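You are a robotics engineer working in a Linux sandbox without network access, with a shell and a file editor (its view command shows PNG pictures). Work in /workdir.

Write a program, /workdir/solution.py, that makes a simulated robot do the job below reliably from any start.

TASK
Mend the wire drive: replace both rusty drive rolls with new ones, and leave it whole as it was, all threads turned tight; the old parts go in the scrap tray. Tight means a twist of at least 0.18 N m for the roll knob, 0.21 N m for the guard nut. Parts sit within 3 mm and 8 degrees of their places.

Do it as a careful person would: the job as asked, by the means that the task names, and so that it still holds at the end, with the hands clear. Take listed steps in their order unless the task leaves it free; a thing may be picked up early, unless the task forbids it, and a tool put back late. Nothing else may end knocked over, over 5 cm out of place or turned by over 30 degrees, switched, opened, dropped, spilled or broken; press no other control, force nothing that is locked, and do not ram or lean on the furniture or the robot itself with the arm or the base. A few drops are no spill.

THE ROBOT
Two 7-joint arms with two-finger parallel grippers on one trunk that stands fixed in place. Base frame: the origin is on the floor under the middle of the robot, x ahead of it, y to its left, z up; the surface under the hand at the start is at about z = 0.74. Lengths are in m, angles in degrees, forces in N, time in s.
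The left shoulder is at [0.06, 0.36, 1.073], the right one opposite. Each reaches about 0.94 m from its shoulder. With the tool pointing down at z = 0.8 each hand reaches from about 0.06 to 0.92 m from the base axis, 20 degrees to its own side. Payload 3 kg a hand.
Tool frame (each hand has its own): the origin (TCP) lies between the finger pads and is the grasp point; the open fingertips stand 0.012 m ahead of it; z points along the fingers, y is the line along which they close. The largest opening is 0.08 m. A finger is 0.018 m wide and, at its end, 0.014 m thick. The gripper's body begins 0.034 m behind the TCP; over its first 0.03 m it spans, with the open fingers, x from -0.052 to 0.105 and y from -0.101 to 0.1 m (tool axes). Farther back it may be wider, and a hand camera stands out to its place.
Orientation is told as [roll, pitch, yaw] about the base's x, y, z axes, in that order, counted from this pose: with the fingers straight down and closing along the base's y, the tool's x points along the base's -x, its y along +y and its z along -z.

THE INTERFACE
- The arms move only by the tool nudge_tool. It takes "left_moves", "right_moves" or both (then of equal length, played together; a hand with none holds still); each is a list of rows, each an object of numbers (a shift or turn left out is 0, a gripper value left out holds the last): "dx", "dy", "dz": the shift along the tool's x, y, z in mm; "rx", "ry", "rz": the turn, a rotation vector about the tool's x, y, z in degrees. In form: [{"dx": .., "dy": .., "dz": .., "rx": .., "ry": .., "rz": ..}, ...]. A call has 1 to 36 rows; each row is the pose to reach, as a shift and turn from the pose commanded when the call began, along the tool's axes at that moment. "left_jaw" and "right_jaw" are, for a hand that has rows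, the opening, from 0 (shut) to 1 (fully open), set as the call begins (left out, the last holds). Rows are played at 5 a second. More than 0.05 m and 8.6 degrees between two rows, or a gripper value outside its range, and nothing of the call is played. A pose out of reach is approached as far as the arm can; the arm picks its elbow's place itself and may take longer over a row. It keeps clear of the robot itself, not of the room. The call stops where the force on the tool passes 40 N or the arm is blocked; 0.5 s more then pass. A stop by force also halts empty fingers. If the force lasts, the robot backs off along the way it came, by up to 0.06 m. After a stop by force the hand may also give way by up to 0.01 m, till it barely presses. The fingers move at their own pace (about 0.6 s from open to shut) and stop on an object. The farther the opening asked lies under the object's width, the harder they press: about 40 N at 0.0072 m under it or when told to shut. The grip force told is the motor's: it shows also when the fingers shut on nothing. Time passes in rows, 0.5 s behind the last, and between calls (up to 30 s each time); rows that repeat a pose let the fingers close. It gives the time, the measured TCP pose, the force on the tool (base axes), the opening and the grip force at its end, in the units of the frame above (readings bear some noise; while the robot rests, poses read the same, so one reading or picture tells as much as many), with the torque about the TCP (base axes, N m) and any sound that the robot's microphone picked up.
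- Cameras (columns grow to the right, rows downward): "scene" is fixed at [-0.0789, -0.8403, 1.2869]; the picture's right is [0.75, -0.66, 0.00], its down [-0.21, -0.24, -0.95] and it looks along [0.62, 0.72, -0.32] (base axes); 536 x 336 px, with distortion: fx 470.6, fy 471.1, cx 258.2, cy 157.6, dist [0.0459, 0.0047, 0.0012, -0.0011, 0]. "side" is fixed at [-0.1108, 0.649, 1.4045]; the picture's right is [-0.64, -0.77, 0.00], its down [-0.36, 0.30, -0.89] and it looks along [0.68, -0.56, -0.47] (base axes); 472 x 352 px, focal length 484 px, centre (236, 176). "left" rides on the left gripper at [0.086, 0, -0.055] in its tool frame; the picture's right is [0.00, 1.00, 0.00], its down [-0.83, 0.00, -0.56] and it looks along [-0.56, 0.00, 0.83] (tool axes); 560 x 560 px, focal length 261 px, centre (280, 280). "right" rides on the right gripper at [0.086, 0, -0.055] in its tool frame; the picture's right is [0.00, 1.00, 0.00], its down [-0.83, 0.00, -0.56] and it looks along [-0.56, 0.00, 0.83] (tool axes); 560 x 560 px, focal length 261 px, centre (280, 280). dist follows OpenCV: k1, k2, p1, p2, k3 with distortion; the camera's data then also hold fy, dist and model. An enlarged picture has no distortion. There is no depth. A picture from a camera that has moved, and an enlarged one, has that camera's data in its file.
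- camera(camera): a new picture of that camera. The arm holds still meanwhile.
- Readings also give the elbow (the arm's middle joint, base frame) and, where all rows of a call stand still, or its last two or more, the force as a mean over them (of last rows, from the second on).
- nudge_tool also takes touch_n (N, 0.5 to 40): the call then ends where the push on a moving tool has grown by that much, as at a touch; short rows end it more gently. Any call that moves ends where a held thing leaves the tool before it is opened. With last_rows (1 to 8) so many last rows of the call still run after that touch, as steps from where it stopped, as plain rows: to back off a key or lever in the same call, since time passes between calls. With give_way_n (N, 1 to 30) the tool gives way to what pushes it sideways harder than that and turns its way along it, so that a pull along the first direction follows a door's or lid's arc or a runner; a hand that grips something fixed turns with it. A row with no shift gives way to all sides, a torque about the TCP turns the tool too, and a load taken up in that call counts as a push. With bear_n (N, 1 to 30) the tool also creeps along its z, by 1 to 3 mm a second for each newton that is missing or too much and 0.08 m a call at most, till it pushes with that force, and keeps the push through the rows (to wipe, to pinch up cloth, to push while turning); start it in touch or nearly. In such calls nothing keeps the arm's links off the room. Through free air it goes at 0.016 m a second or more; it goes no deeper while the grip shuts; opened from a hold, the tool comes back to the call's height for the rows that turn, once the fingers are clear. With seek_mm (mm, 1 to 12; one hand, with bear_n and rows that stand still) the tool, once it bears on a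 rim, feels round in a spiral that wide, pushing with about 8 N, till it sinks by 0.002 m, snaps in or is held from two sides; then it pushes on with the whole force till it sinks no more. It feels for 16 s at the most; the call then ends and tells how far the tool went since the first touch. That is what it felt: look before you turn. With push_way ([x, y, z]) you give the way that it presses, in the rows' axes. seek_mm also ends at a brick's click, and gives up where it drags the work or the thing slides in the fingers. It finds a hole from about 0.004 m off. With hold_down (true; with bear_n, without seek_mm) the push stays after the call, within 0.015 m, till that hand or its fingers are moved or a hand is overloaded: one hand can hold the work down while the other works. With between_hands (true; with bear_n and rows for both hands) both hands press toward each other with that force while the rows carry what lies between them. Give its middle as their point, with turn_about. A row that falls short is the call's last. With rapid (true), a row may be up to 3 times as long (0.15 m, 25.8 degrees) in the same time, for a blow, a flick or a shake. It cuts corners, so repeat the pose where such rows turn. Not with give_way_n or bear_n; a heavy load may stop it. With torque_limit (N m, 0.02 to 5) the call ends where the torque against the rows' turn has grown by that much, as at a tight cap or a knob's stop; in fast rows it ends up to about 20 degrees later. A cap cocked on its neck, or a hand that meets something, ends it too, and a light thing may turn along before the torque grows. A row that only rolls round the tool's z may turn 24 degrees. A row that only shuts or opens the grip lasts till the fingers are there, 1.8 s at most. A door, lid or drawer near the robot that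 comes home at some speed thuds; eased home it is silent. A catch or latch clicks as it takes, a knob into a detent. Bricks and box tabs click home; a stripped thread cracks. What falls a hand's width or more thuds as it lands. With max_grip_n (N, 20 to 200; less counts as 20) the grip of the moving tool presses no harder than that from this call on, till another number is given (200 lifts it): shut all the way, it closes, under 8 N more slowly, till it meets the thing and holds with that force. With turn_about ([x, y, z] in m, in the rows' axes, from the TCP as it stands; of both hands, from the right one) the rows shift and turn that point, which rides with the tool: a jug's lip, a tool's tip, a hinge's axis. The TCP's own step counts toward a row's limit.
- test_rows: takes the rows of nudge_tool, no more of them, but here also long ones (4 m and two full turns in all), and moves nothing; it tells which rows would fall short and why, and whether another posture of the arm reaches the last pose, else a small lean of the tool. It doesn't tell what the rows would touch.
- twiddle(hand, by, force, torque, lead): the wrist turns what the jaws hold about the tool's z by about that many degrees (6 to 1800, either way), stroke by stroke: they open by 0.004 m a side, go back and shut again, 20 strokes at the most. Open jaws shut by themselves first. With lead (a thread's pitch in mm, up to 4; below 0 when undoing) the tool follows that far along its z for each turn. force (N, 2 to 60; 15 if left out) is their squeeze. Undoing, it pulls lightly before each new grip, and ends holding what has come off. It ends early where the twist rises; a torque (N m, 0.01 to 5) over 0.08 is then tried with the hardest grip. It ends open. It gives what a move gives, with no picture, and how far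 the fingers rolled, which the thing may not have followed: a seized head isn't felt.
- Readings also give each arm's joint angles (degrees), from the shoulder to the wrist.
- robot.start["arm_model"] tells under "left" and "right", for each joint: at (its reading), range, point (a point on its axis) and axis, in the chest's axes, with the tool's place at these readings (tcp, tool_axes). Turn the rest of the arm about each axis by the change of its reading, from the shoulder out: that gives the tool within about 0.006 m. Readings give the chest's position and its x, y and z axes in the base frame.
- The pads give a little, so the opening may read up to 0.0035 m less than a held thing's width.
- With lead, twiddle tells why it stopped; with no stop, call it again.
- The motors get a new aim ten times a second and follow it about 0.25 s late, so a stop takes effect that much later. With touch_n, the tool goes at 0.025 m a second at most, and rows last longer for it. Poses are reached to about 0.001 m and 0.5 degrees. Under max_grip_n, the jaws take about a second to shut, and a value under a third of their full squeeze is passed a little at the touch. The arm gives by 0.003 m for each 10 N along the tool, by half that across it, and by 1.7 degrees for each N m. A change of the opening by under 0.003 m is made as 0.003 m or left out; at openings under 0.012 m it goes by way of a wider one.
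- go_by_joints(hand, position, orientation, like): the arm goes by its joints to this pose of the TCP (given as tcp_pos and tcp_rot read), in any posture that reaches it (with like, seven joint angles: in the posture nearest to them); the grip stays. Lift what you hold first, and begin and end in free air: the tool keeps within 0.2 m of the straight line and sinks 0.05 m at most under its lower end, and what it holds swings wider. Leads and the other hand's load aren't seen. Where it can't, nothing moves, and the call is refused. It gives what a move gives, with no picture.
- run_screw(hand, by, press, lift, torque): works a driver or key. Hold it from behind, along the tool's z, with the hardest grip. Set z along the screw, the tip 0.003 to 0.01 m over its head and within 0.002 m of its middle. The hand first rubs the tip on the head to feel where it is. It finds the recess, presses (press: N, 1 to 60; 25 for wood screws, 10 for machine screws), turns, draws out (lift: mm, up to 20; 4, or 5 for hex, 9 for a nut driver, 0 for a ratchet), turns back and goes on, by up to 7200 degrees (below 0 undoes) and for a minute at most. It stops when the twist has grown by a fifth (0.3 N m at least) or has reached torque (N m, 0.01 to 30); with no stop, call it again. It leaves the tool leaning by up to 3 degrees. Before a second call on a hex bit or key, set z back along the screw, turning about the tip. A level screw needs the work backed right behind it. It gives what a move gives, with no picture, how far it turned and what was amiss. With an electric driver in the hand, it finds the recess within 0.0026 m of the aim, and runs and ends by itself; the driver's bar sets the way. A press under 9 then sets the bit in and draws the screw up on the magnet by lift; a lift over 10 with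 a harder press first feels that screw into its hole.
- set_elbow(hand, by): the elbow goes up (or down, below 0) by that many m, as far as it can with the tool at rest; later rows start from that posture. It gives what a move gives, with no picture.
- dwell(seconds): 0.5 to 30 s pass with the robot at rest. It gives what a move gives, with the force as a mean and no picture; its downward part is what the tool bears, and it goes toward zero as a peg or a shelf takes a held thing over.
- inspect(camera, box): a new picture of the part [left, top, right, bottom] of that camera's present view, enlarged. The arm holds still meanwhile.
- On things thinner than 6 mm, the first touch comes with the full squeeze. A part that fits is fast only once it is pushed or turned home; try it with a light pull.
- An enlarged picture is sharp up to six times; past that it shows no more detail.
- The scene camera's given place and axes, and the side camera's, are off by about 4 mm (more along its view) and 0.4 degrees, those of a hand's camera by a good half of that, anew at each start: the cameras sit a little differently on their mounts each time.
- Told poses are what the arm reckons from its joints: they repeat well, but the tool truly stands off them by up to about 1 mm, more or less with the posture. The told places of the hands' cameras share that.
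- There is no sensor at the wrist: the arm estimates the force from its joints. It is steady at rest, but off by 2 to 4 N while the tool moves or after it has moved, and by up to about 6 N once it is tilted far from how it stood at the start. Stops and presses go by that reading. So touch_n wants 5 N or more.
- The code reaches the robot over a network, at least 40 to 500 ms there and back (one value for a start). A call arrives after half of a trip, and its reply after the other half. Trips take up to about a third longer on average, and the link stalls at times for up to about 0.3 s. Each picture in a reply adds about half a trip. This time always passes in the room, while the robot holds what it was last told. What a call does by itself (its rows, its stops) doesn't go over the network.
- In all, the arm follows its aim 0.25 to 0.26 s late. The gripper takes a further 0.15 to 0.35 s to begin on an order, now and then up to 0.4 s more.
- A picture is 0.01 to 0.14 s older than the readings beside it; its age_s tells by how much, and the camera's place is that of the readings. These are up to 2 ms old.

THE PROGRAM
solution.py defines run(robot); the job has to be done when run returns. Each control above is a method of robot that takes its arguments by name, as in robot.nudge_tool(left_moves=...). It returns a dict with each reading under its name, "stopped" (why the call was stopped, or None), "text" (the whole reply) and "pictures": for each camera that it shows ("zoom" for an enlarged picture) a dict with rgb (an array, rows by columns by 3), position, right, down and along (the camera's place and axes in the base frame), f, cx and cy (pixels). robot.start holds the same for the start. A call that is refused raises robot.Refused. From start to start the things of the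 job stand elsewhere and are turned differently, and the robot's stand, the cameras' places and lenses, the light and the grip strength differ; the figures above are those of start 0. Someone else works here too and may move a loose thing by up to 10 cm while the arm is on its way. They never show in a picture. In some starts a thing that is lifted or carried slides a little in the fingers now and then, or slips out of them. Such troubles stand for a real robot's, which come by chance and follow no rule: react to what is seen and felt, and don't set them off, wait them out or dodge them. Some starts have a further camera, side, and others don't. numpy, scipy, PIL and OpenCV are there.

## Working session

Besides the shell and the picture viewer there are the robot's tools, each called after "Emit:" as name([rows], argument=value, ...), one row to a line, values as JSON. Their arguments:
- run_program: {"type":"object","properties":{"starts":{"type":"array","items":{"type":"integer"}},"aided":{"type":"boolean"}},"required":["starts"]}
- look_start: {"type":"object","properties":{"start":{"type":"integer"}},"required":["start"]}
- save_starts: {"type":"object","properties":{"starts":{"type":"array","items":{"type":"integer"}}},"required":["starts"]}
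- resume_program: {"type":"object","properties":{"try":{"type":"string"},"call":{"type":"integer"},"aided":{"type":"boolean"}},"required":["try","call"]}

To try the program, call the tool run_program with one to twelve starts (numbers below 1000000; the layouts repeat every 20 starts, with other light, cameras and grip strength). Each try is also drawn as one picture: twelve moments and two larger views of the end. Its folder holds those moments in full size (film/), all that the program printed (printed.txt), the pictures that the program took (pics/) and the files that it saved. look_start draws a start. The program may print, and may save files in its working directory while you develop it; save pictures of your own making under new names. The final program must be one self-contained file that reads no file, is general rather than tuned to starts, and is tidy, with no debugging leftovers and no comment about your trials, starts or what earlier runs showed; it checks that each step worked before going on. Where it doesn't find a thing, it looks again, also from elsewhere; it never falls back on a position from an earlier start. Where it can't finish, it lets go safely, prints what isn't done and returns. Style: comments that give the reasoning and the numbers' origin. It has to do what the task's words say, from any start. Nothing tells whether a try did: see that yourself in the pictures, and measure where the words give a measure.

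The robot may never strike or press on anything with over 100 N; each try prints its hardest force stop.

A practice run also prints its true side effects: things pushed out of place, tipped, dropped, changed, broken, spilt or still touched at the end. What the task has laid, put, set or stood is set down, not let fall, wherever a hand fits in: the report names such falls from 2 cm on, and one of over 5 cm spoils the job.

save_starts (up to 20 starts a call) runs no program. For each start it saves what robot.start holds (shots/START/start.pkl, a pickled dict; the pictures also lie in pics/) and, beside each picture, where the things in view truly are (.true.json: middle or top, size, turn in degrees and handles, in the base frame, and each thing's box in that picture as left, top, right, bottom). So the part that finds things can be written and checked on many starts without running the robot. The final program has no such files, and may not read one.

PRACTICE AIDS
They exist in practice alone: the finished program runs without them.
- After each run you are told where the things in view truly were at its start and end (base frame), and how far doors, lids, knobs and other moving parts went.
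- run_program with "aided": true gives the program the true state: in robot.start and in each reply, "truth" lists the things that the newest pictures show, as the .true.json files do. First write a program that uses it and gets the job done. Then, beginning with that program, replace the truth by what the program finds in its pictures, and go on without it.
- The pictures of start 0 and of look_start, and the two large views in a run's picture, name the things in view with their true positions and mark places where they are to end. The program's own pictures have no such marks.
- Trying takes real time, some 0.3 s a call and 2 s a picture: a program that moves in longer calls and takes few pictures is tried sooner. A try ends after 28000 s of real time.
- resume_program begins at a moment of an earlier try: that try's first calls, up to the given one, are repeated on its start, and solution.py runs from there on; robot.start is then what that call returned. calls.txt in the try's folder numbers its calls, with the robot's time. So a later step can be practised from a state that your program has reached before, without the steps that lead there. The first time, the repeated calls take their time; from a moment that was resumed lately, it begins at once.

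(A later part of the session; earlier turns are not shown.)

```bash
cd /workdir && sed -n 140,520p main.py
```

```text
def red(rgb):
    return colour_mask(rgb, 1, 6, 115)


def yellow(rgb):
    return colour_mask(rgb, 24, 7, 130, 60)


def blue(rgb):
    """The ring on a new roll, however dim; the bluish housing has as much green as blue."""
    r, g, b = cv2.split(rgb.astype(int))
    return (b > 1.2 * r + 5) & (b > 1.04 * g + 3)


def rust(rgb):
    return colour_mask(rgb, 13, 6, 80, 20)


def green(rgb):
    return colour_mask(rgb, 63, 20, 40, 25)


def black(rgb):
    """Dark grey without a tint. The bench in the same picture shows the colour cast: against it
    a knob has 24 % more red and 18 % more blue, the housing 6 % and 25 %, a shadow neither."""
    bench, smooth = green(rgb), cv2.GaussianBlur(rgb.astype(np.float32), (0, 0), 1.0) + 2
    r, g, b = cv2.split(smooth / (np.median(smooth[bench], axis=0) if bench.any() else np.array([80, 100, 80])))
    # The knob's dim sides take on some of the tint of what it lies on.
    slack = np.interp(g, (0.25, 0.45), (0.22, 0.10))
    untinted = (r / g > 1.25 - slack) & (r / g < 1.25 + 2 * slack) & (np.abs(b / g - 1.18) < slack)
    return untinted & (g < 0.85) & rgb.any(2)


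class Plan:
    """A picture redrawn on a level plane: rows run along x, columns along y."""

    def __init__(self, picture, middle, z, half, step):
        n = int(round(half / step))
        self.corner = np.asarray(middle, float) - n * step
        self.step, self.z, self.lens = step, z, picture["position"]
        ticks = np.arange(2 * n + 1) * step
        x, y = np.meshgrid(self.corner[0] + ticks, self.corner[1] + ticks, indexing="ij")
        self.points = np.dstack([x, y, np.full_like(x, z)])
        columns, rows = (np.float32(pixels) - 0.5 for pixels in project(picture, self.points))
        # Smooth away the grain, and whatever is finer than the plan's cells.
        pixels_a_cell = step * picture["f"] / distance(picture["position"], at(middle, z))
        source = cv2.GaussianBlur(picture["rgb"], (0, 0), max(0.5, 0.5 * pixels_a_cell))
        self.rgb = cv2.remap(source, columns, rows, cv2.INTER_LINEAR)

    def sample(self, layer, points):
        cells = ((np.asarray(points) - self.corner) / self.step).astype(np.float32)
        return cv2.remap(layer.astype(np.float32), cells[..., 1].copy(), cells[..., 0].copy(),
                         cv2.INTER_LINEAR, borderMode=cv2.BORDER_REPLICATE)

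    def blobs(self, mask, height):
        """(middle, length, width, direction of the length) of each patch's tightest box.

        The things' tops lie in the plane and their sides reach `height` under it. A side that
        faces the camera draws its edge toward the camera's foot, which is undone here.
        """
        mask = cv2.morphologyEx(mask.astype(np.uint8), cv2.MORPH_CLOSE, np.ones((3, 3)))
        mask = cv2.morphologyEx(mask, cv2.MORPH_OPEN, np.ones((2, 2)))
        foot, stretch = self.lens[:2], 1 + height / (self.lens[2] - self.z)
        for outline in cv2.findContours(mask, cv2.RETR_EXTERNAL, cv2.CHAIN_APPROX_SIMPLE)[0]:
            middle, size, angle = cv2.minAreaRect(outline[:, 0, ::-1].astype(np.float32))
            middle = turned(self.corner + np.array(middle) * self.step - foot, -angle)
            half = (np.array(size) + 1) * self.step / 2
            low, high = middle - half, middle + half
            low, high = np.maximum(low, low * stretch), np.minimum(high, high * stretch)
            a, b = high - low
            yield foot + turned((low + high) / 2, angle), max(a, b), min(a, b), angle if a >= b else angle + 90

    def share_around(self, mask, middle, radius):
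        ring = middle + radius * unit(np.arange(0, 360, 10)).T
        return float(self.sample(mask, ring[None]).mean())


def project(picture, points):
    rays = np.asarray(points, float) - picture["position"]
    depth = np.maximum(rays @ picture["along"], 1e-3)
    return (picture["cx"] + picture["f"] * (rays @ picture["right"]) / depth,
            picture["cy"] + picture["f"] * (rays @ picture["down"]) / depth)


def fit_circle(picture, guess, z, radius, weights, search):
    """Middle of a circle within `search` of the guess, or None.

    `weights` mix red, green and blue into a shade that rises outward across the circle.
    """
    plan = Plan(picture, guess, z, radius + search + 0.003, 0.0002)
    shade = cv2.GaussianBlur(plan.rgb.astype(np.float32) @ np.float32(weights), (0, 0), 1.0)

    # Coarse: the middle at which most gradients along the circle point outward. Their size is
    # capped at a few times the grain's, or a bright edge near by would outweigh a dim bore.
    slopes = np.array(np.gradient(shade))
    size = np.hypot(*slopes)
    slopes /= size + 3 * np.median(size) + 1e-3
    r = radius / plan.step
    i, j = np.mgrid[-int(r) - 4:int(r) + 5, -int(r) - 4:int(r) + 5]
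    length = np.maximum(np.hypot(i, j), 1)
    band = np.exp(-0.5 * ((length - r) / 1.5) ** 2) / length
    score = sum(cv2.filter2D(slope, -1, (band * outward).astype(np.float32))
                for slope, outward in zip(slopes, (i, j)))
    cells = plan.points[..., :2]
    score[np.linalg.norm(cells - guess, axis=2) > search] = -np.inf
    middle = cells[np.unravel_index(score.argmax(), score.shape)]

    # Fine: the steepest point on each of 60 spokes, and a circle through those that agree.
    spokes = unit(np.arange(0, 360, 6)).T
    radii = radius + np.linspace(-0.0012, 0.0012, 49)
    profiles = plan.sample(shade, middle + spokes[:, None] * radii[None, :, None])
    edge = radii[np.gradient(cv2.blur(profiles, (5, 1)), axis=1).argmax(1)]
    inner, outer = profiles[:, :8].mean(1), profiles[:, -8:].mean(1)
    clear = outer - inner > 1.5 + 0.05 * np.abs(outer)
    design = np.column_stack([spokes, np.ones(len(spokes))])
    good = clear
    for tolerance in (0.0006, 0.0004, 0.0003):
        if good.mean() < 0.55:
            return None
        fit = np.linalg.lstsq(design[good], edge[good], rcond=None)[0]
        good = clear & (np.abs(design @ fit - edge) < tolerance)
    if good.mean() < 0.55 or abs(fit[2] - radius) > 0.0004 + 0.03 * radius:
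        return None
    return middle + fit[:2]


def square_direction(picture, middle, z):
    """Direction (modulo 90) of the sides of a roll's 12.8 mm square hole."""
    plan = Plan(picture, middle, z, 0.012, 0.0001)
    shade = plan.rgb.astype(np.float32).sum(2)
    along = np.linspace(-0.0055, 0.0055, 23)

    def side(depth, angle):
        line = np.column_stack([np.full_like(along, depth), along])
        return plan.sample(shade, np.array([middle + turned(line, angle + k) for k in range(0, 360, 90)]))

    angles = np.arange(0, 90, 0.5)
    contrast = np.array([(side(0.0067, a) - side(0.0061, a)).mean() for a in angles])
    # The peak is flat-topped; its middle is the mean direction of its upper part.
    weight = np.maximum(contrast - 0.7 * contrast.max(), 0)
    x, y = unit(4 * angles) @ weight
    return float(np.degrees(np.arctan2(y, x)) / 4)


def guard_direction(picture, middle, z):
    """Direction (modulo 180) of the guard's length: the main axis of its yellow patch."""
    plan = Plan(picture, middle, z, 0.1, 0.0005)
    # The opening drops the brass wire guides, which are thin, if they touch the patch.
    mask = cv2.morphologyEx(yellow(plan.rgb).astype(np.uint8), cv2.MORPH_OPEN, np.ones((5, 5)))
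    outlines = cv2.findContours(mask, cv2.RETR_EXTERNAL, cv2.CHAIN_APPROX_SIMPLE)[0]
    if not outlines:
        return None
    m = cv2.moments(cv2.convexHull(max(outlines, key=cv2.contourArea)))
    if m["m00"] * plan.step ** 2 < 0.8 * GUARD.length * GUARD.width:
        return None
    return float(np.degrees(np.arctan2(2 * m["mu11"], m["mu02"] - m["mu20"])) / 2)


# ---------------------------------------------------------------- parts

@dataclass(frozen=True, eq=False)
class Kind:
    name: str
    width: float                # across the fingers
    length: float
    height: float
    grip: float                 # TCP over the part's top; the fingertips stay 3 mm over its rest
    colour: Callable
    sides: float                # how far down its sides that colour shows
    pieces: tuple               # convex pieces, as points round the middle of its widest section
    mark: float = 0.0           # radius of the circle on its top that gives its middle
    shade: tuple = ()           # colour mix that rises outward across that circle
    pitch: float = 0.0          # of its thread: M6 and M8
    tight: float = 0.0          # N m, from the task

    @property
    def solid(self):
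        return np.vstack(self.pieces)

    @property
    def crown(self):
        """Its top over that middle."""
        return self.solid[:, 2].max()


BRIGHTNESS, REDNESS, UNBLUE = (1 / 3, 1 / 3, 1 / 3), (1, 0, 0), (1, 0, -1)
# Nut and knob are a head on a narrower hub, the guard is a shallow lid on two end walls,
# and a roll is the same on both faces.
NUT_PIECES = drum(0.016, -0.0065, 0.0065), drum(0.0085, -0.0135, 0.0)
KNOB_PIECES = drum(0.013, -0.006, 0.006), drum(0.0095, -0.010, 0.0)
GUARD_PIECES = tuple(block(x, (-0.0275, 0.0275), (low, 0.022)) for x, low in
                     (((-0.078, 0.078), 0.004), ((-0.078, -0.072), -0.022), ((0.072, 0.078), -0.022)))
ROLL_PIECES = (drum(0.020, -0.007, 0.007),)
NUT = Kind("guard nut", 0.032, 0.032, 0.020, -0.003, red, 0.006, NUT_PIECES, 0.0043, BRIGHTNESS, 0.00125, 0.21)
KNOB = Kind("roll knob", 0.026, 0.026, 0.016, 0.0, black, 0.012, KNOB_PIECES, 0.0033, BRIGHTNESS, 0.001, 0.18)
# The fingertips end on the lid's 18 mm skirt, so that they can't hook under it.
GUARD = Kind("guard", 0.055, 0.156, 0.044, -0.005, yellow, 0.044, GUARD_PIECES, 0.0047, REDNESS)
NEW_ROLL = Kind("new roll", 0.040, 0.040, 0.014, 0.001, blue, 0.0, ROLL_PIECES, 0.018, UNBLUE)
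OLD_ROLL = Kind("rusty roll", 0.040, 0.040, 0.014, 0.001, rust, 0.014, ROLL_PIECES)


@dataclass(eq=False)
class Part:
    kind: Kind
    xy: np.ndarray
    foot: float = BENCH
    direction: float = 0.0      # of the guard's length, or of a roll's square hole
    loose: bool = True          # is neither on the drive nor scrapped
    lost: bool = False          # has to be looked at before it is taken: xy is only a hint
    fresh_grips: int = 0
    failed_grips: list = field(default_factory=list)

    @property
    def top(self):
        return self.foot + self.kind.height

    @property
    def pose(self):
        return at(self.xy, self.top - self.kind.crown), about_z(self.direction)


@dataclass
class Grip:
    """How a part sits in the hand."""
    width: float                # between the pads
    points: np.ndarray          # the part's solid in the tool's axes
    lean: tuple = UPRIGHT       # of the hand when it sets the part down

    @classmethod
    def from_above(cls, kind):
        return cls(kind.width, (kind.solid - (kind.crown + kind.grip) * Z) @ FINGERS_DOWN)


def spot_parts(picture, kind, middle, half, foot=BENCH, ground=green):
    """Rough middles of the things of a kind that lie on `ground` at height `foot`."""
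    plan = Plan(picture, middle, foot + kind.height, half, 0.001)
    around = ground(plan.rgb) if ground else None
    return [xy for xy, length, width, _ in plan.blobs(kind.colour(plan.rgb), kind.sides)
            if 0.75 * kind.length < length < kind.length + 0.012 and 0.7 * kind.width < width < kind.width + 0.007
            and (around is None or plan.share_around(around, xy, length / 2 + 0.012) > 0.3)]


def spot_trays(picture, middle, half):
    """(middle, direction of the length) of each red patch that has the tray's size."""
    plan = Plan(picture, middle, TRAY_RIM, half, 0.001)
    return [(xy, direction) for xy, length, width, direction in plan.blobs(red(plan.rgb), TRAY_RIM - BENCH)
            if abs(length - TRAY_SIZE[0]) < 0.015 and abs(width - TRAY_SIZE[1]) < 0.015]


# ---------------------------------------------------------------- fallen parts

def outline(picture, pieces, middle, axes):
    """The pixels that convex pieces cover in a picture."""
    canvas = np.zeros(picture["rgb"].shape[:2], np.uint8)
    for piece in pieces:
        pixels = 16 * (np.column_stack(project(picture, middle + piece @ axes.T)) - 0.5)
        cv2.fillConvexPoly(canvas, cv2.convexHull(np.clip(pixels, -3e4, 3e4).astype(np.int32)), 1, shift=4)
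    return canvas


def coloured_outline(picture, kind, middle, axes):
    """Bare steel mirrors the bench, so of a new roll only the near face's blue ring counts."""
    if kind is not NEW_ROLL:
        return outline(picture, kind.pieces, middle, axes)
    face = kind.pieces[0][::2] * (0.9, 0.9, -np.sign((picture["position"] - middle) @ axes[:, 2]))
    return outline(picture, [face], middle, axes)


def fit_pose(pictures, kind, xy, half, twins):
    """The middle and axes at which a part's outline best covers its colour, or None."""
    views, solid = [], kind.solid
    for picture in pictures:    # at half size, which is still finer than 1 mm a pixel
        rgb = cv2.resize(picture["rgb"], None, fx=0.5, fy=0.5, interpolation=cv2.INTER_AREA)
        view = {**picture, "rgb": rgb, "shade": cv2.GaussianBlur(rgb.mean(2), (0, 0), 1.0) + 2,
                **{key: picture[key] / 2 for key in ("f", "cx", "cy")}}
        # The guard may hide a small part, so its pixels speak neither for nor against one.
        view["open"] = 1 - cv2.dilate(np.uint8(yellow(rgb) & (kind is not GUARD)), np.ones((3, 3)))
        mask = cv2.morphologyEx(kind.colour(rgb).astype(np.uint8), cv2.MORPH_CLOSE, np.ones((3, 3)))
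        for twin in twins:
            mask[outline(view, [1.15 * solid], *twin.pose) > 0] = 0
        cv2.drawContours(mask, cv2.findContours(mask, cv2.RETR_EXTERNAL, cv2.CHAIN_APPROX_SIMPLE)[0], -1, 1, -1)
        views.append((view, mask))

    # Roughly: the point whose lines of sight all meet a patch of the part's size.
    ticks = np.linspace(-half, half, 51)
    grid = np.stack(np.meshgrid(xy[0] + ticks, xy[1] + ticks, np.arange(BENCH + 0.006, TRAVEL - 0.03, 0.003)), -1)
    votes = 0
    for view, mask in views:
        size = kind.width * view["f"] / distance(view["position"], at(xy, BENCH))
        near, wide = (cv2.GaussianBlur(mask.astype(np.float32), (0, 0), size * k) for k in (0.3, 1.0))
        votes = votes + map_coordinates(near - wide, project(view, grid)[::-1], order=1)
    start = grid.reshape(-1, 3)[votes.argmax()]

    rings = np.array([drum(k * kind.mark, 0.0) for k in (0.6, 1.5)])

    def bore(view, middle, axes):
        """How much darker than the near face its bore is. The outline of a squat nut or knob
        is much the same however it lies; the bore tells more."""
        if not kind.pitch:
            return 0.0
        face = kind.crown - kind.height * ((view["position"] - middle) @ axes[:, 2] < 0)
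        columns, rows = project(view, middle + (rings + face * Z) @ axes.T)
        inner, outer = map_coordinates(view["shade"], (rows - 0.5, columns - 0.5), order=1, mode="nearest").mean(1)
        return max(1 - inner / outer, 0.0)

    def cost(middle, axes):
        """Covered pixels of other colours less those of its own; a hidden view counts little."""
        total = 0.0
        for view, mask in views:
            cover = coloured_outline(view, kind, middle, axes) & view["open"]
            miss = cv2.countNonZero(cover) - cv2.countNonZero(cover & mask) * (2 + 0.5 * bore(view, middle, axes))
            total += min(miss, 0.1 * miss)
        return total

    def refine(middle, axes):
        def pose(step):     # a unit is 4 mm or 14 degrees; no part sinks into the bench
            place, turn = middle + 0.004 * step[:3], Rotation.from_rotvec(0.25 * step[3:]).as_matrix() @ axes
            return at(place, max(place[2], BENCH - (solid @ turn[2]).min())), turn
        simplex = np.vstack([np.zeros(6), np.eye(6)])
        best = minimize(lambda step: cost(*pose(step)), simplex[0], method="Nelder-Mead",
                        options={"initial_simplex": simplex, "xatol": 0.03, "fatol": 2, "maxfev": 400})
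        return best.fun, pose(best.x)

    # Refine the best of many attitudes. Then try the winner's look-alikes: those a quarter
    # turn apart, and the part flat on either face.
    attitudes = sorted(Rotation.random(400, 0).as_matrix(), key=lambda axes: cost(start, axes))
    middle, axes = min((refine(start, axes) for axes in attitudes[:5]), key=lambda fit: fit[0])[1]
    quarters = Rotation.from_rotvec(np.outer(np.arange(4) * np.pi / 2, X)).as_matrix()
    level = about_z(np.degrees(np.arctan2(axes[1, 0], axes[0, 0])))
    alikes = [*(axes @ quarters), *(level @ quarters[::2])]
    middle, axes = min((refine(middle, alike) for alike in alikes), key=lambda fit: fit[0])[1]

    # It is the part if, in two views at least, outline and colour agree as to their area.
    matches = []
    for view, mask in views:
        cover = coloured_outline(view, kind, middle, axes)
        close = mask & cv2.dilate(cover, np.ones((15, 15)))
        overlap = (cover & mask).sum() / max((cover & view["open"] | close).sum(), 0.7 * cover.sum(), 1)
        matches.append(overlap + 0.1 * bore(view, middle, axes))
    if sorted(matches)[-2] < 0.72:
        return None
    return middle, axes @ quarters[2] if kind in (NEW_ROLL, OLD_ROLL) and axes[2, 2] < 0 else axes


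def hand_points(width, opening):
    """The gripper in its own axes, with all the room that the fingers sweep as they shut."""
    pieces = [block((-0.022, 0.022), (-0.102, 0.102), (-0.070, -0.034)),          # body
              block((-0.053, 0.110), (-0.020, 0.020), (-0.080, -0.046)),          # camera, and the box opposite
              block((-0.055, 0.055), (-0.055, 0.055), (-0.260, -0.080), 0.02)]    # wrist
    for side in (1, -1):        # a fingertip, and where the finger flares out
        pieces += [block((-0.009, 0.009), (side * width / 2, side * (opening / 2 + 0.016)), (-0.016, 0.012), 0.005),
                   block((-0.011, 0.011), (side * width / 2, side * (opening / 2 + 0.027)), (-0.034, -0.016))]
    return np.vstack(pieces)


OPEN_HAND = hand_points(FULL_OPENING, FULL_OPENING)


def ways_to_grip(kind):
    """(width, TCP, tool's axes, drawback) of every grip, in the part's own axes.

    A round part is taken across any diameter. The guard is taken across an end wall, either
    way, by a hand that leans outward from it, or from above by its lid. A grip is the worse
    the shallower it is and the farther from the middle; the pads, 18 mm wide, allow 5 mm.
    """
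    def sweep(width, point, closing, toward, angles, drawback=0.0):
        for cos, sin in unit(angles).T:
            wrist = cos * np.cross(toward, closing) + sin * toward
            axes = np.column_stack([np.cross(wrist, closing), closing, -wrist])
            for back, aside in product((0.002, 0.006, 0.009, 0.012), (0,) if kind is GUARD else (0, 0.005, -0.005)):
                yield width, point + back * wrist + aside * axes[:, 0], axes, drawback + back + 4 * abs(aside)

    if kind is not GUARD:
        for angle in range(0, 360, 15):
            yield from sweep(kind.width, np.zeros(3), at(unit(angle), 0), Z, np.arange(0, 360, 5))
        return
    for sign in (1, -1):
        for x in np.linspace(-0.054, 0.054, 7):
            yield from sweep(kind.width, x * X + 0.015 * Z, sign * Y, Z, np.arange(60, 121, 15), 0.15 * abs(x))
```

```bash
cd /workdir && sed -n 520,1100p main.py
```

```text
            yield from sweep(kind.width, x * X + 0.015 * Z, sign * Y, Z, np.arange(60, 121, 15), 0.15 * abs(x))
        for end in (X, -X):
            for width, closing in ((kind.width, Y), (kind.height, Z)):
                yield from sweep(width, 0.072 * end, sign * closing, end, np.arange(0, 181, 5), 0.008)


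def best_rest(kind, points, tool):
    """(merit, pitch) of the best way to set down a part that is held as `points`.

    The hand can turn it about the closing line only, and near the bench through some 80
    degrees. So a part that is upside down goes on its rim, the guard on its end, and gets
    upright with the next grip. A round part tips over by itself for the last 10 or 20 degrees.
    """
    hand = block((-0.009, 0.009), (0, 0), (0, 0.012), 1), block((-0.053, 0.110), (0, 0), (-0.046, -0.046), 1)
    hand = np.vstack(hand)
    halfway = X if kind is GUARD else np.cross(tool[:, 1], Z)
    rests = [(3, Z), (2, halfway), (2, -halfway), (3 if kind in (NEW_ROLL, OLD_ROLL) else 1, -Z), (1, Y), (1, -Y)]
    best = (-np.inf, 0.0)
    for worth, up in rests[:6 if kind is GUARD else 4]:
        x, y, z = up @ tool
        level = np.degrees(np.arctan2(x, -z))
        for slack in (0,) if kind is GUARD else (0, 10) if worth == 2 else (0, 10, 20):
            pitch = float(round(np.sign(level) * max(abs(level) - slack, 0)))
            cos, sin = unit(pitch)
            lowest_hand, lowest_part = ((p[:, 0] * sin - p[:, 2] * cos).min() for p in (hand, points))
            if abs(y) < 0.01 and abs(pitch) < 66 and lowest_hand > lowest_part + 0.0015:
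                best = max(best, (100 * worth - 0.3 * slack - 0.05 * abs(pitch), pitch))
    return best


# ---------------------------------------------------------------- one arm

class Arm:
    def __init__(self, robot, side):
        self.robot, self.side = robot, side
        self.sign = 1 if side == "left" else -1
        self.reply = robot.start
        self.yaw, self.lean = self.reply[side + "_tcp_rot"][2], UPRIGHT
        # Rows count from the commanded pose, which is not told; aim and axes keep track of it.
        self.aim, self.axes = self.position, self.measured_axes
        # The last joint's range, less what the shoulder's swing takes of it over the bench.
        self.yaws = sorted((-195 * self.sign, 65 * self.sign))
        self.camera_shift = None
        self.held, self.grip = None, None
        self.cramped = False        # leaning lets the elbow wander, at the cost of reach
        self.shoulder = np.array([0.06, 0.36 * self.sign, 1.073])

    def read(self, name):
        return self.reply[f"{self.side}_{name}"]

    @property
    def position(self):
        return np.array(self.read("tcp_pos"), float)

    @property
    def measured_axes(self):
        return tool_axes(self.read("tcp_rot"))

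    @property
    def measured_yaw(self):
        return nearest_turn(self.read("tcp_rot")[2], 360, self.yaw)

    def stretch(self, xy):
        return np.linalg.norm(xy - self.shoulder[:2], axis=-1)

    def within_reach(self, xy, reach):
        """The point nearest to xy that is at most `reach` from the shoulder."""
        return self.shoulder[:2] + (xy - self.shoulder[:2]) * min(1, reach / self.stretch(xy))

    def reaches(self, point, axes):
        """By the arm model the wrist lies 207 mm behind the TCP and 88 mm off the tool's axis,
        and gets 719 mm from the shoulder; 15 mm of that are kept in hand. It goes no more than
        0.15 m past the robot's middle, which keeps the forearm away from the trunk."""
        wrist = point - 0.207 * axes[:, 2]
        x, y, z = ((wrist - self.shoulder) @ axes).T
        return (np.hypot(np.hypot(x, y) - 0.088, z) < 0.704) & (self.sign * wrist[..., 1] > -0.15)

    def hang(self, lean):
        """How far the hand and what it holds reach under the TCP at this lean."""
        points = np.vstack([OPEN_HAND] + ([self.grip.points] if self.held else []))
        return -(points @ tool_axes((*lean, 0))[2]).min()

    def trim(self, share=1.0):
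        """Take a share of the gap between measured and commanded pose as a standing error."""
        self.aim = self.aim + share * (self.position - self.aim)
        gap = Rotation.from_matrix(self.axes.T @ self.measured_axes).as_rotvec()
        self.axes = self.axes @ Rotation.from_rotvec(share * gap).as_matrix()

    def play(self, poses, opening=None, **options):
        """Run through (point, angles) poses in one call; gives why it stopped, or None."""
        rows = []
        for point, angles in poses:
            shift = 1000 * self.axes.T @ (point - self.aim)
            turn = Rotation.from_matrix(self.axes.T @ tool_axes(angles)).as_rotvec(degrees=True)
            rows.append(dict(zip(("dx", "dy", "dz", "rx", "ry", "rz"), map(float, (*shift, *turn)))))
        options[self.side + "_moves"] = rows
        if opening is not None:
            options[self.side + "_jaw"] = float(np.clip(opening / FULL_OPENING, 0, 1))
        start = self.aim
        self.reply = self.robot.nudge_tool(**options)
        self.aim, angles = poses[-1]
        self.axes, self.yaw = tool_axes(angles), angles[2]
        stopped = self.reply["stopped"]
        if stopped and "row's line" in stopped and distance(start, self.aim) > 0:
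            way = (self.aim - start) / distance(start, self.aim)
            self.aim = start + way * (way @ (self.position - start))
        elif stopped or "bear_n" in options or distance(self.position, self.aim) > 0.012:
            self.trim()
            self.yaw = self.measured_yaw
        if self.held and opening is None and not self.grips(self.grip.width):
            raise Dropped(f"the {self.held.kind.name} slipped out of the {self.side} hand")
        return stopped

    def stay(self, count):
        return [(self.aim, (*self.lean, self.yaw))] * count

    def line(self, point, yaw=None, step=0.04, turn_step=8.0):
        """Poses from the commanded one to the goal, inside a row's limits of 0.05 m and 8.6."""
        start = tool_angles(self.axes, self.yaw)
        turn = (*self.lean, self.yaw if yaw is None else yaw) - start
        count = int(np.ceil(max(distance(point, self.aim) / step, np.abs(turn).sum() / turn_step, 1)))
        return [(self.aim + (point - self.aim) * k / count, start + turn * k / count) for k in range(1, count + 1)]

    def follow(self, point, yaw, opening, step):
        """Play a line in calls of 20 rows, which turn by under 180 degrees (more would be
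        ambiguous); tells whether one was stopped."""
        poses = self.line(point, yaw, step)
        poses.append(poses[-1])     # lets the arm come to rest
        return any(self.play(poses[first:first + 20], opening) for first in range(0, len(poses), 20))

    def move(self, point, yaw=None, opening=None, step=0.04, lean=None):
        """A straight move through free air; it arrives, or goes back the way it came."""
        start, start_yaw, start_lean = self.aim, self.yaw, self.lean
        yaw = self.yaw if yaw is None else yaw
        self.lean = self.lean if lean is None else tuple(lean)
        self.cramped |= self.lean != UPRIGHT
        goal = tool_axes((*self.lean, yaw))
        for _ in range(TRIES):
            stopped = self.follow(point, yaw, opening, step)
            if distance(self.position, point) < 0.003 and angle_between(self.measured_axes, goal) < 2:
                self.trim(0.5)
                return
            self.trim()
            self.yaw = self.measured_yaw
            if stopped or np.linalg.norm(self.read("wrist_force")) > 12:    # twice the reading's error
                break
        self.lean, self.cramped = start_lean, True
        self.follow(start, start_yaw, None, step)
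        raise Blocked(f"the {self.side} hand can't get to {np.round(point, 3)}")

    def travel(self, xy, z, yaw=None, opening=None, lean=UPRIGHT, over=POST_TOP):
        """Up, across and down, over everything on the bench."""
        if distance(xy, self.aim[:2]) > 0.015 or yaw not in (None, self.yaw) or lean != self.lean:
            height = max(TRAVEL, over + HEADROOM + max(self.hang(lean), self.hang(self.lean)))
            if self.aim[2] < height - 0.001:
                self.move(at(self.aim, height))
            self.move(at(xy, max(z, height)), yaw, opening, lean=lean)
            if z >= height:
                return
        self.move(at(xy, z), yaw, opening)

    def rise(self, over):
        """Straight up till the hand clears that height, and upright there."""
        self.move(at(self.aim, max(self.aim[2], over + HEADROOM + self.hang(self.lean))), step=0.02)
        if self.lean != UPRIGHT and not self.held:
            self.move(self.aim, lean=UPRIGHT)

    def uncramp(self):
        """Go back by the joints to a posture like the first, with the hand in the same pose."""
        self.cramped = False
        try:
            self.reply = self.robot.go_by_joints(
                hand=self.side, position=self.aim.tolist(), orientation=[*self.lean, float(self.yaw)],
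                like=[float(angle) for angle in self.robot.start[self.side + "_joint angles"]])
        except self.robot.Refused:      # nothing has moved, and the present posture may do
            return
        self.trim()

    def settle(self, point):
        """Joint friction leaves the hand up to 1 mm off; the bores allow little more."""
        for _ in range(3):
            if distance(self.position[:2], point[:2]) < 0.0004:
                return
            self.trim(0.8)
            self.play(self.line(point))

    def feel(self, goal, force=8):
        """Straight to the goal or to a touch; tells whether it touched. Under 5 N is noise.

        A stop comes 0.25 s late, so the last 16 mm, where the touch is due, go in 2 mm rows.
        """
        length = max(distance(goal, self.aim), 1e-6)
        rough = max(length - 0.016, 0)
        steps = [*np.linspace(0, rough, min(int(np.ceil(rough / 0.004)), 26) + 1)[1:],
                 *np.linspace(rough, length, int((length - rough) / 0.002) + 2)[1:]]
        poses = [(self.aim + (goal - self.aim) * step / length, (*self.lean, self.yaw)) for step in steps]
        return bool(self.play(poses, touch_n=force))

    def lower(self, z, force=8):
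        return self.feel(at(self.aim, z), force)

    def shut(self):
        self.play(self.stay(2), 0.0, max_grip_n=GRIP)

    def open(self, opening):
        self.held = None
        self.play(self.stay(2), opening)

    def grips(self, width):
        """The pads give, so the opening may read 3.5 mm under the part's width."""
        return -0.004 < self.read("opening") - width < 0.003

    def take(self, part, grip=None):
        self.held, self.grip = part, grip or Grip.from_above(part.kind)
        part.loose, part.lost = True, grip is not None

    def lens(self, position, axes):
        """Place and axes of the hand's camera with the tool at this pose."""
        start = self.robot.start
        first = start["pictures"][self.side]
        turn = axes @ tool_axes(start[self.side + "_tcp_rot"]).T
        lens = {axis: turn @ first[axis] for axis in ("right", "down", "along")}
        lens["position"] = position + turn @ np.subtract(first["position"], start[self.side + "_tcp_pos"])
        return lens

    def look(self, point=None, half=None):
        """The whole picture, or the part that shows `half` to each side of a point."""
        if point is None:
            picture = dict(self.robot.camera(camera=self.side)["pictures"][self.side])
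        else:
            view = {**self.robot.start["pictures"][self.side], **self.lens(self.position, self.measured_axes)}
            size = view["rgb"].shape[0]
            # Enlarging more than six times shows nothing new.
            reach = int(np.clip(1.2 * half * view["f"] / distance(view["position"], point), size / 12, size / 2))
            u, v = (int(middle) for middle in np.clip(project(view, point), reach, size - reach))
            box = [u - reach, v - reach, u + reach, v + reach]
            picture = dict(self.robot.inspect(camera=self.side, box=box)["pictures"]["zoom"])
        if self.camera_shift is not None:
            shift = self.camera_shift
            picture["position"] = picture["position"] + at(turned(shift[:2], self.measured_yaw), shift[2])
        return picture

    def look_at_held(self):
        """A picture of the held part, placed as if the TCP stood at the origin with yaw 0."""
        picture = {**self.look(self.position, 0.028), **self.lens(np.zeros(3), tool_axes((0, 0, 0)))}
        picture["position"] = picture["position"] + self.camera_shift
        return picture


# ---------------------------------------------------------------- room on the bench

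class Ground:
    """How high things stand on the bench, in cells of 2 mm around the robot's front."""

    MIDDLE, HALF, STEP = (0.6, 0.0), 0.7, 0.002

    def __init__(self, pictures, known):
        """`known` lists (middle, direction, points) of things that are drawn in when needed."""
        plans = [Plan(picture, self.MIDDLE, BENCH, self.HALF, self.STEP) for picture in pictures]
        self.corner = plans[0].corner
        bare = np.zeros(plans[0].rgb.shape[:2], np.uint8)
        for plan in plans:      # the wall behind is green too, but half as deep a green
            depth = cv2.cvtColor(cv2.blur(plan.rgb, (3, 3)), cv2.COLOR_RGB2HSV)[..., 1]
            bare |= green(plan.rgb) & (depth > 0.8 * np.median(depth[green(plan.rgb)]))
        bare = cv2.medianBlur(bare, 3)
        for thing in known:
            self.paint(bare, *thing, 1)
        solid = cv2.morphologyEx(bare, cv2.MORPH_OPEN, np.ones((21, 21)))
        largest = max(cv2.findContours(solid, cv2.RETR_EXTERNAL, cv2.CHAIN_APPROX_SIMPLE)[0], key=cv2.contourArea)
        bench = cv2.fillConvexPoly(np.zeros_like(bare), cv2.boxPoints(cv2.minAreaRect(largest)).astype(np.int32), 1)

        # Beyond the bench's edges a hand has room but a part has no rest, as on a low step.
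        self.tops = np.where(bench, BENCH, BENCH + 0.003).astype(np.float32)
        # Patches under 10 mm are scratches. A tall thing hides much bench, so a patch counts
        # as tall only from 25 mm inside its edge.
        things = cv2.morphologyEx(bench & (1 - bare), cv2.MORPH_OPEN, np.ones((5, 5)))
        self.tops[things > 0] = BENCH + 0.040
        self.tops[cv2.erode(cv2.dilate(things, np.ones((7, 7))), np.ones((31, 31))) > 0] = TRAVEL

    def cells(self, points):
        cells = np.clip(np.round((points[..., :2] - self.corner) / self.STEP).astype(int), 0, len(self.tops) - 1)
        return cells[..., 0], cells[..., 1]

    def is_ours(self, points):
        """Whether places are on the bench, and free of other jobs' things, which may look like ours."""
        return self.tops[self.cells(points)] < BENCH + 0.001

    def paint(self, tops, middle, direction, points, top):
        """Draw in the outline of points that are given from a middle and a direction."""
        cells = (middle + turned(np.asarray(points)[:, :2], direction) - self.corner) / self.STEP
< truncated lines 291-310 >
...t is on it."""
    name: str
    xy: np.ndarray
    seat: float                 # foot of the nut or knob when it is tight
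    arm: Arm
    fastener: Part


class Job:
    def __init__(self, robot):
        self.robot = robot
        self.arms = [Arm(robot, "left"), Arm(robot, "right")]
        self.active = None
        self.parts, self.new_rolls, self.old_rolls, self.shafts = [], [], [], []
        self.post = self.guard = self.ground = self.tray = self.tray_direction = None
        self.along = 90.0           # direction of the drive's length; a guess till it is measured
        self.gripped_turn = 0.0     # the held part's direction, from the hand's yaw

    # ------------------------------------------------------------ finding things

    def survey(self):
        """Find the drive, the tray and the new rolls from above; look from more places if need be."""
        pictures, nuts, trays, rolls = [], [], [], []
        for x, y in ((0.54, 0.18), (0.44, 0.32), (0.66, 0.30)):
            for arm in sorted(self.arms, key=lambda arm: -arm.sign * arm.aim[1]):
                arm.move(np.array([x, y * arm.sign, BENCH + 0.36]), 0.0, FULL_OPENING)
            for arm in self.arms:
                picture = arm.look()
                pictures.append(picture)
                area = picture["position"][:2] + (0.2, 0), 0.45
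                nuts += spot_parts(picture, NUT, *area, DECK + GUARD.height, yellow)
                trays += [(distance(xy, area[0]), xy, direction) for xy, direction in spot_trays(picture, *area)]
                for xy in spot_parts(picture, NEW_ROLL, *area):
                    if all(distance(xy, other) > 0.025 for other in rolls):
                        rolls.append(xy)
            if nuts and trays and len(rolls) >= 2:
                break
        else:
            raise Unfinished("the drive, the scrap tray and two new rolls were not all seen")

        self.tray, self.tray_direction = min(trays, key=lambda tray: tray[0])[1:]
        post = min(nuts, key=lambda xy: xy[0])      # a leaflet's drawing would lie behind the drive
        self.new_rolls = [Part(NEW_ROLL, xy) for xy in sorted(rolls, key=lambda xy: distance(xy, post))[:2]]
        self.parts += self.new_rolls
        self.plan_work(post)
        # The known things' outlines are widened by the strip of bench that they hide.
        self.ground = Ground(pictures, [(self.post.xy, self.along, block((-0.16, 0.16), (-0.16, 0.065), (0, 0))),
                                        (self.tray, self.tray_direction, rectangle(*np.add(TRAY_SIZE, 0.06))),
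                                        *((roll.xy, 0, rectangle(0.07, 0.07)) for roll in self.new_rolls)])

    def plan_work(self, post):
        """Measure the drive from close by and share the work between the arms."""
        arm = self.nearest_arm(post)
        nut = Part(NUT, post, DECK + GUARD.height, loose=False)
        for _ in range(2):      # the second look is along the guard, where no side of it shows
            yaw = self.cross_yaw(arm)
            if not self.measure(arm, nut, yaw):
                raise Unfinished("the guard nut was not seen from close by")
            along = guard_direction(arm.look(at(nut.xy, nut.foot), 0.09), nut.xy, nut.foot)
            if along is None:
                raise Unfinished("the guard was not seen from close by")
            self.along = nearest_turn(along, 180, 90)
            if abs(self.cross_yaw(arm) - yaw) < 8:
                break
        self.post = Stud("post", nut.xy, nut.foot, arm, nut)
        self.guard = Part(GUARD, nut.xy, DECK, self.along, loose=False)

        for name, sign in (("left shaft", 1), ("right shaft", -1)):
            xy = nut.xy + sign * SHAFT_OFFSET * unit(self.along)
            knob = Part(KNOB, xy, ROLL_SEAT + OLD_ROLL.height, loose=False)
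            self.shafts.append(Stud(name, xy, knob.foot, self.nearest_arm(xy), knob))
            self.old_rolls.append(Part(OLD_ROLL, xy, ROLL_SEAT, loose=False))
        self.parts += [nut, self.guard, *self.old_rolls, *(shaft.fastener for shaft in self.shafts)]

    def nearest_arm(self, xy):
        return min(self.arms, key=lambda arm: arm.stretch(xy))

    def arm_for(self, source, goal):
        """The arm that brings a thing to the goal: if possible one that reaches the source too."""
        able = [arm for arm in self.arms if arm.stretch(source) < REACH and arm.stretch(goal) < EASY_REACH]
        return min(able or self.arms, key=lambda arm: arm.stretch(goal))

    def cross_yaw(self, arm):
        """The yaw at which the fingers close across the drive, clear of the post."""
        return nearest_turn(self.along, 180, -90 * arm.sign)

    def use(self, arm):
        """Give the bench to one arm; the other waits out at its own side."""
        if self.active is not arm:
            for other in self.arms:
                if other is not arm:
                    self.rest(other)
            self.active = arm
        if arm.cramped and not arm.held:
            self.rest(arm)

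    def rest(self, arm):
        arm.rise(TRAVEL + 0.02)
        arm.move(np.array([0.36, 0.58 * arm.sign, BENCH + 0.33]), 0.0)
        if arm.cramped:     # here it has the 0.2 m of free air that going by joints needs
            arm.uncramp()

    def sight(self, arm, part, yaw, hover=HOVER):
        """Hover over where a part should be; its middle and the picture, or None."""
        kind = part.kind
        self.use(arm)
        arm.travel(part.xy, part.top + hover, yaw, FULL_OPENING if kind is GUARD else kind.width + 0.016)
        picture = arm.look(at(part.xy, part.top), 0.09 if kind is GUARD else 0.042)
        if kind.mark:
            xy = fit_circle(picture, part.xy, part.top, kind.mark, kind.shade, 0.018)
        else:
            found = spot_parts(picture, kind, part.xy, 0.045, part.foot, None)
            xy = min(found, key=lambda xy: distance(xy, part.xy), default=None)
        return None if xy is None else (xy, picture)

    def measure(self, arm, part, yaw):
        """Update a part's place from a close look; tells whether it was there."""
        if arm.camera_shift is None and part.kind.mark and not self.calibrate(arm, part, yaw):
            return False
        seen = self.sight(arm, part, yaw)
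        if seen is None:
            return False
        part.xy, picture = seen
        if part.kind is NEW_ROLL:
            part.direction = square_direction(picture, part.xy, part.top)
        elif part.kind is GUARD:
            direction = guard_direction(picture, part.xy, part.top)
            if direction is None:
                return False
            part.direction = nearest_turn(direction, 180, part.direction)
        return True

    def calibrate(self, arm, part, yaw):
        """The camera sits a few mm off its told place. The level part of that error turns with
        the hand while the part doesn't, and the upright part shows more in a flatter view;
        so looks at one part under three yaws and from two heights give all three numbers."""
        middle = np.clip(yaw, arm.yaws[0] + 85, arm.yaws[1] - 85)
        equations, places = [], []
        for view, hover in ((middle - 85, HOVER), (middle + 85, HOVER), (yaw, HOVER), (yaw, 0.035)):
            seen = self.sight(arm, part, view, hover)
            if seen is None:
                return False
            part.xy, lens = seen[0], seen[1]["position"]
            slant = (part.xy - lens[:2]) / (lens[2] - part.top)
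            equations.append(np.column_stack([np.eye(2), -turned(np.eye(2), view).T, -slant]))
            places.append(part.xy)
        equations, places = np.vstack(equations), np.concatenate(places)
        fit = np.linalg.lstsq(equations, places, rcond=None)[0]
        if np.abs(equations @ fit - places).max() > 0.0015:     # it was moved meanwhile
            return False
        part.xy, arm.camera_shift = fit[:2], fit[2:]
        return True

    def in_tray(self, xy):
        return bool((np.abs(turned(xy - self.tray, -self.tray_direction)) < np.array(TRAY_SIZE) / 2).all())

    def viewer(self, xy):
        return min((arm for arm in self.arms if arm.camera_shift is not None), key=lambda arm: arm.stretch(xy))

    def study(self, part, xy):
        """Look at a place from four sides; the pose of the part if it lies there, else None."""
        kind, half = part.kind, 0.045 + part.kind.length / 2
        twins = [other for other in self.parts if other.kind is kind and other is not part]
        for _ in range(2):      # again if the part lies far out in the pictures
            arm, pictures = self.viewer(xy), []
            self.use(arm)
            yaws = np.linspace(arm.yaws[0] + 10, arm.yaws[1] - 10, 4)
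            for yaw in yaws if arm.yaw < yaws.mean() else yaws[::-1]:
                # 60 mm short of the place it is in the picture's middle; the guard may stand on end.
                arm.travel(arm.within_reach(xy - 0.06 * unit(yaw), EASY_REACH),
                           max(TRAVEL, BENCH + kind.length + 0.035), yaw, FULL_OPENING)
                pictures.append(arm.look(at(xy, BENCH + 0.035), half + 0.015))
            pose = fit_pose(pictures, kind, xy, half, twins)
            if not pose or not self.ground.is_ours(pose[0]):
                return None
            if self.room(part)(pose[0] + kind.solid @ pose[1].T - 0.01 * Z) > 0.005:
                return None     # what would hang in the air is a chance likeness
            if distance(pose[0][:2], xy) < 0.05:
                return pose
            xy = pose[0][:2]
        return None

    def search(self, part, last):
        """The pose of a part or None, looked for at a place, then near by, then all over the bench."""
        kind = part.kind
        pose = self.study(part, last)
        seen = [last] + [other.xy for other in self.parts if other.kind is kind and other is not part]
        places = [last, last + (-0.1, 0.1), last + (-0.1, -0.1)]
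        places += [np.array([x, y]) for y in (0.0, 0.25, -0.25) for x in (0.5, 0.7)]
        for place in places:
            if pose:
                break
            arm = self.nearest_arm(place)
            self.use(arm)
            arm.travel(arm.within_reach(place, 0.75), BENCH + 0.25, 0.0, FULL_OPENING)
            plan = Plan(arm.look(), place, BENCH + kind.height / 2, 0.3, 0.001)
            mask = kind.colour(plan.rgb) & self.ground.is_ours(plan.points)
            patches = [xy for xy, length, width, _ in plan.blobs(mask, 0.0)
                       if 0.6 * kind.width < length < 1.3 * kind.length + 0.015 and width > 0.4 * kind.height]
            # Only a close look tells the part from a shadow or a piece of the drive.
            for xy in sorted(patches, key=lambda xy: distance(xy, last)):
                if not pose and distance(xy, place) < 0.25 and all(distance(xy, other) > 0.03 for other in seen):
                    seen.append(xy)
                    pose = self.study(part, xy)
        return pose

    def locate(self, part):
        """The pose of a part. One that is nowhere to be seen may lie under the guard."""
        pose = self.search(part, part.xy)
        if not pose and self.guard_may_hinder(part):
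            pose = self.search(part, self.shift_guard())
        if not pose:
            raise Unfinished(f"the {part.kind.name} is not to be found")
        return pose

    # ------------------------------------------------------------ room

    def room(self, without):
        """The clearance function for the bench with the tray, the drive and all parts but one."""
        ground = self.ground
        tops = ground.tops.copy()
        ground.paint(tops, self.tray, self.tray_direction, rectangle(*TRAY_SIZE), TRAY_RIM)
        ground.paint(tops, self.tray, self.tray_direction, rectangle(*np.subtract(TRAY_SIZE, 0.010)), TRAY_FLOOR)
        drive = [(block(along, across, (0, 0), 1), top) for along, across, top in DRIVE_BOXES]
        drive += [(drum(radius, 0) + at(middle, 0), top) for middle, radius, top in DRIVE_DRUMS]
        shapes = [(self.post.xy, self.along, points, top) for points, top in drive]
        shapes += [(part.xy, part.direction, part.kind.solid, part.top) for part in self.parts if part is not without]
        for shape in sorted(shapes, key=lambda shape: shape[3]):
            ground.paint(tops, *shape)
        return ground.clearance(tops)

    def grip_yaw(self, arm, part):
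        """The yaw with most room for the hand, or None if it has none. A new roll is taken
        square to its hole where that has room."""
        kind, room = part.kind, self.room(part)
        hand = hand_points(kind.width, kind.width + 0.016)
        if kind is GUARD:
            yaws = [nearest_turn(part.direction, 180, -90 * arm.sign)]
        else:
            yaws = np.arange(nearest_turn(part.direction, 10, arm.yaws[0] + 5), arm.yaws[1], 10)
        gaps = {yaw: room(at(part.xy, part.top + kind.grip) + hand @ tool_axes((0, 0, yaw)).T) for yaw in yaws}

        def merit(yaw):
            skew = abs(nearest_turn(yaw - part.direction, 90)) if kind is NEW_ROLL else 0
            return 1000 * min(gaps[yaw], 0.015) - 0.1 * skew - 0.005 * abs(yaw - self.cross_yaw(arm))
        return max((yaw for yaw in yaws if gaps[yaw] > 0.002), key=merit, default=None)

    def at_hand(self, part):
        """Whether a hand that points straight down gets at an upright part."""
        arm = self.nearest_arm(part.xy)
        return arm.stretch(part.xy) < REACH and self.grip_yaw(arm, part) is not None

    def free_spot(self, arm, other, avoid):
        """The nearest bare place (and a yaw) for the held part, in reach of `other` too, and
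        if possible a guard's length from the places to avoid."""
        grip, room = arm.grip, self.room(arm.held)
        spots = np.mgrid[0.38:0.80:0.01, -0.45:0.45:0.01].reshape(2, -1).T
        spots = spots[np.all([a.stretch(spots) < EASY_REACH - 0.02 for a in (arm, other or arm)], axis=0)]
        places = np.insert(spots, 2, BENCH + arm.hang(grip.lean), axis=1)
        way = np.linalg.norm(spots - arm.aim[:2], axis=1)
        for place in avoid:
            way += 5 * np.maximum(GUARD.length - np.linalg.norm(spots - place, axis=1), 0)
        if arm.held.lost:       # the next grip may have to lean
            way += 4 * np.maximum(arm.stretch(spots) - LEANING_REACH, 0)
        best = (-np.inf,)
        # Turned by under 90 degrees, the guard is later taken and put back the same way round.
        for turn in (0, 45, -45, 80 * arm.sign) if grip.lean == UPRIGHT else (0, 40, -40):
            yaw = self.cross_yaw(arm) + turn
            axes = tool_axes((*grip.lean, yaw))
            hand = room(places[:, None] + hand_points(grip.width, grip.width + 0.025) @ axes.T)
            bare = room((places[:, None] + grip.points @ axes.T) * (1, 1, 0) + (BENCH + 0.002) * Z)
            # 45 mm of bare bench leaves room for the fingers at this part and at its neighbours.
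```

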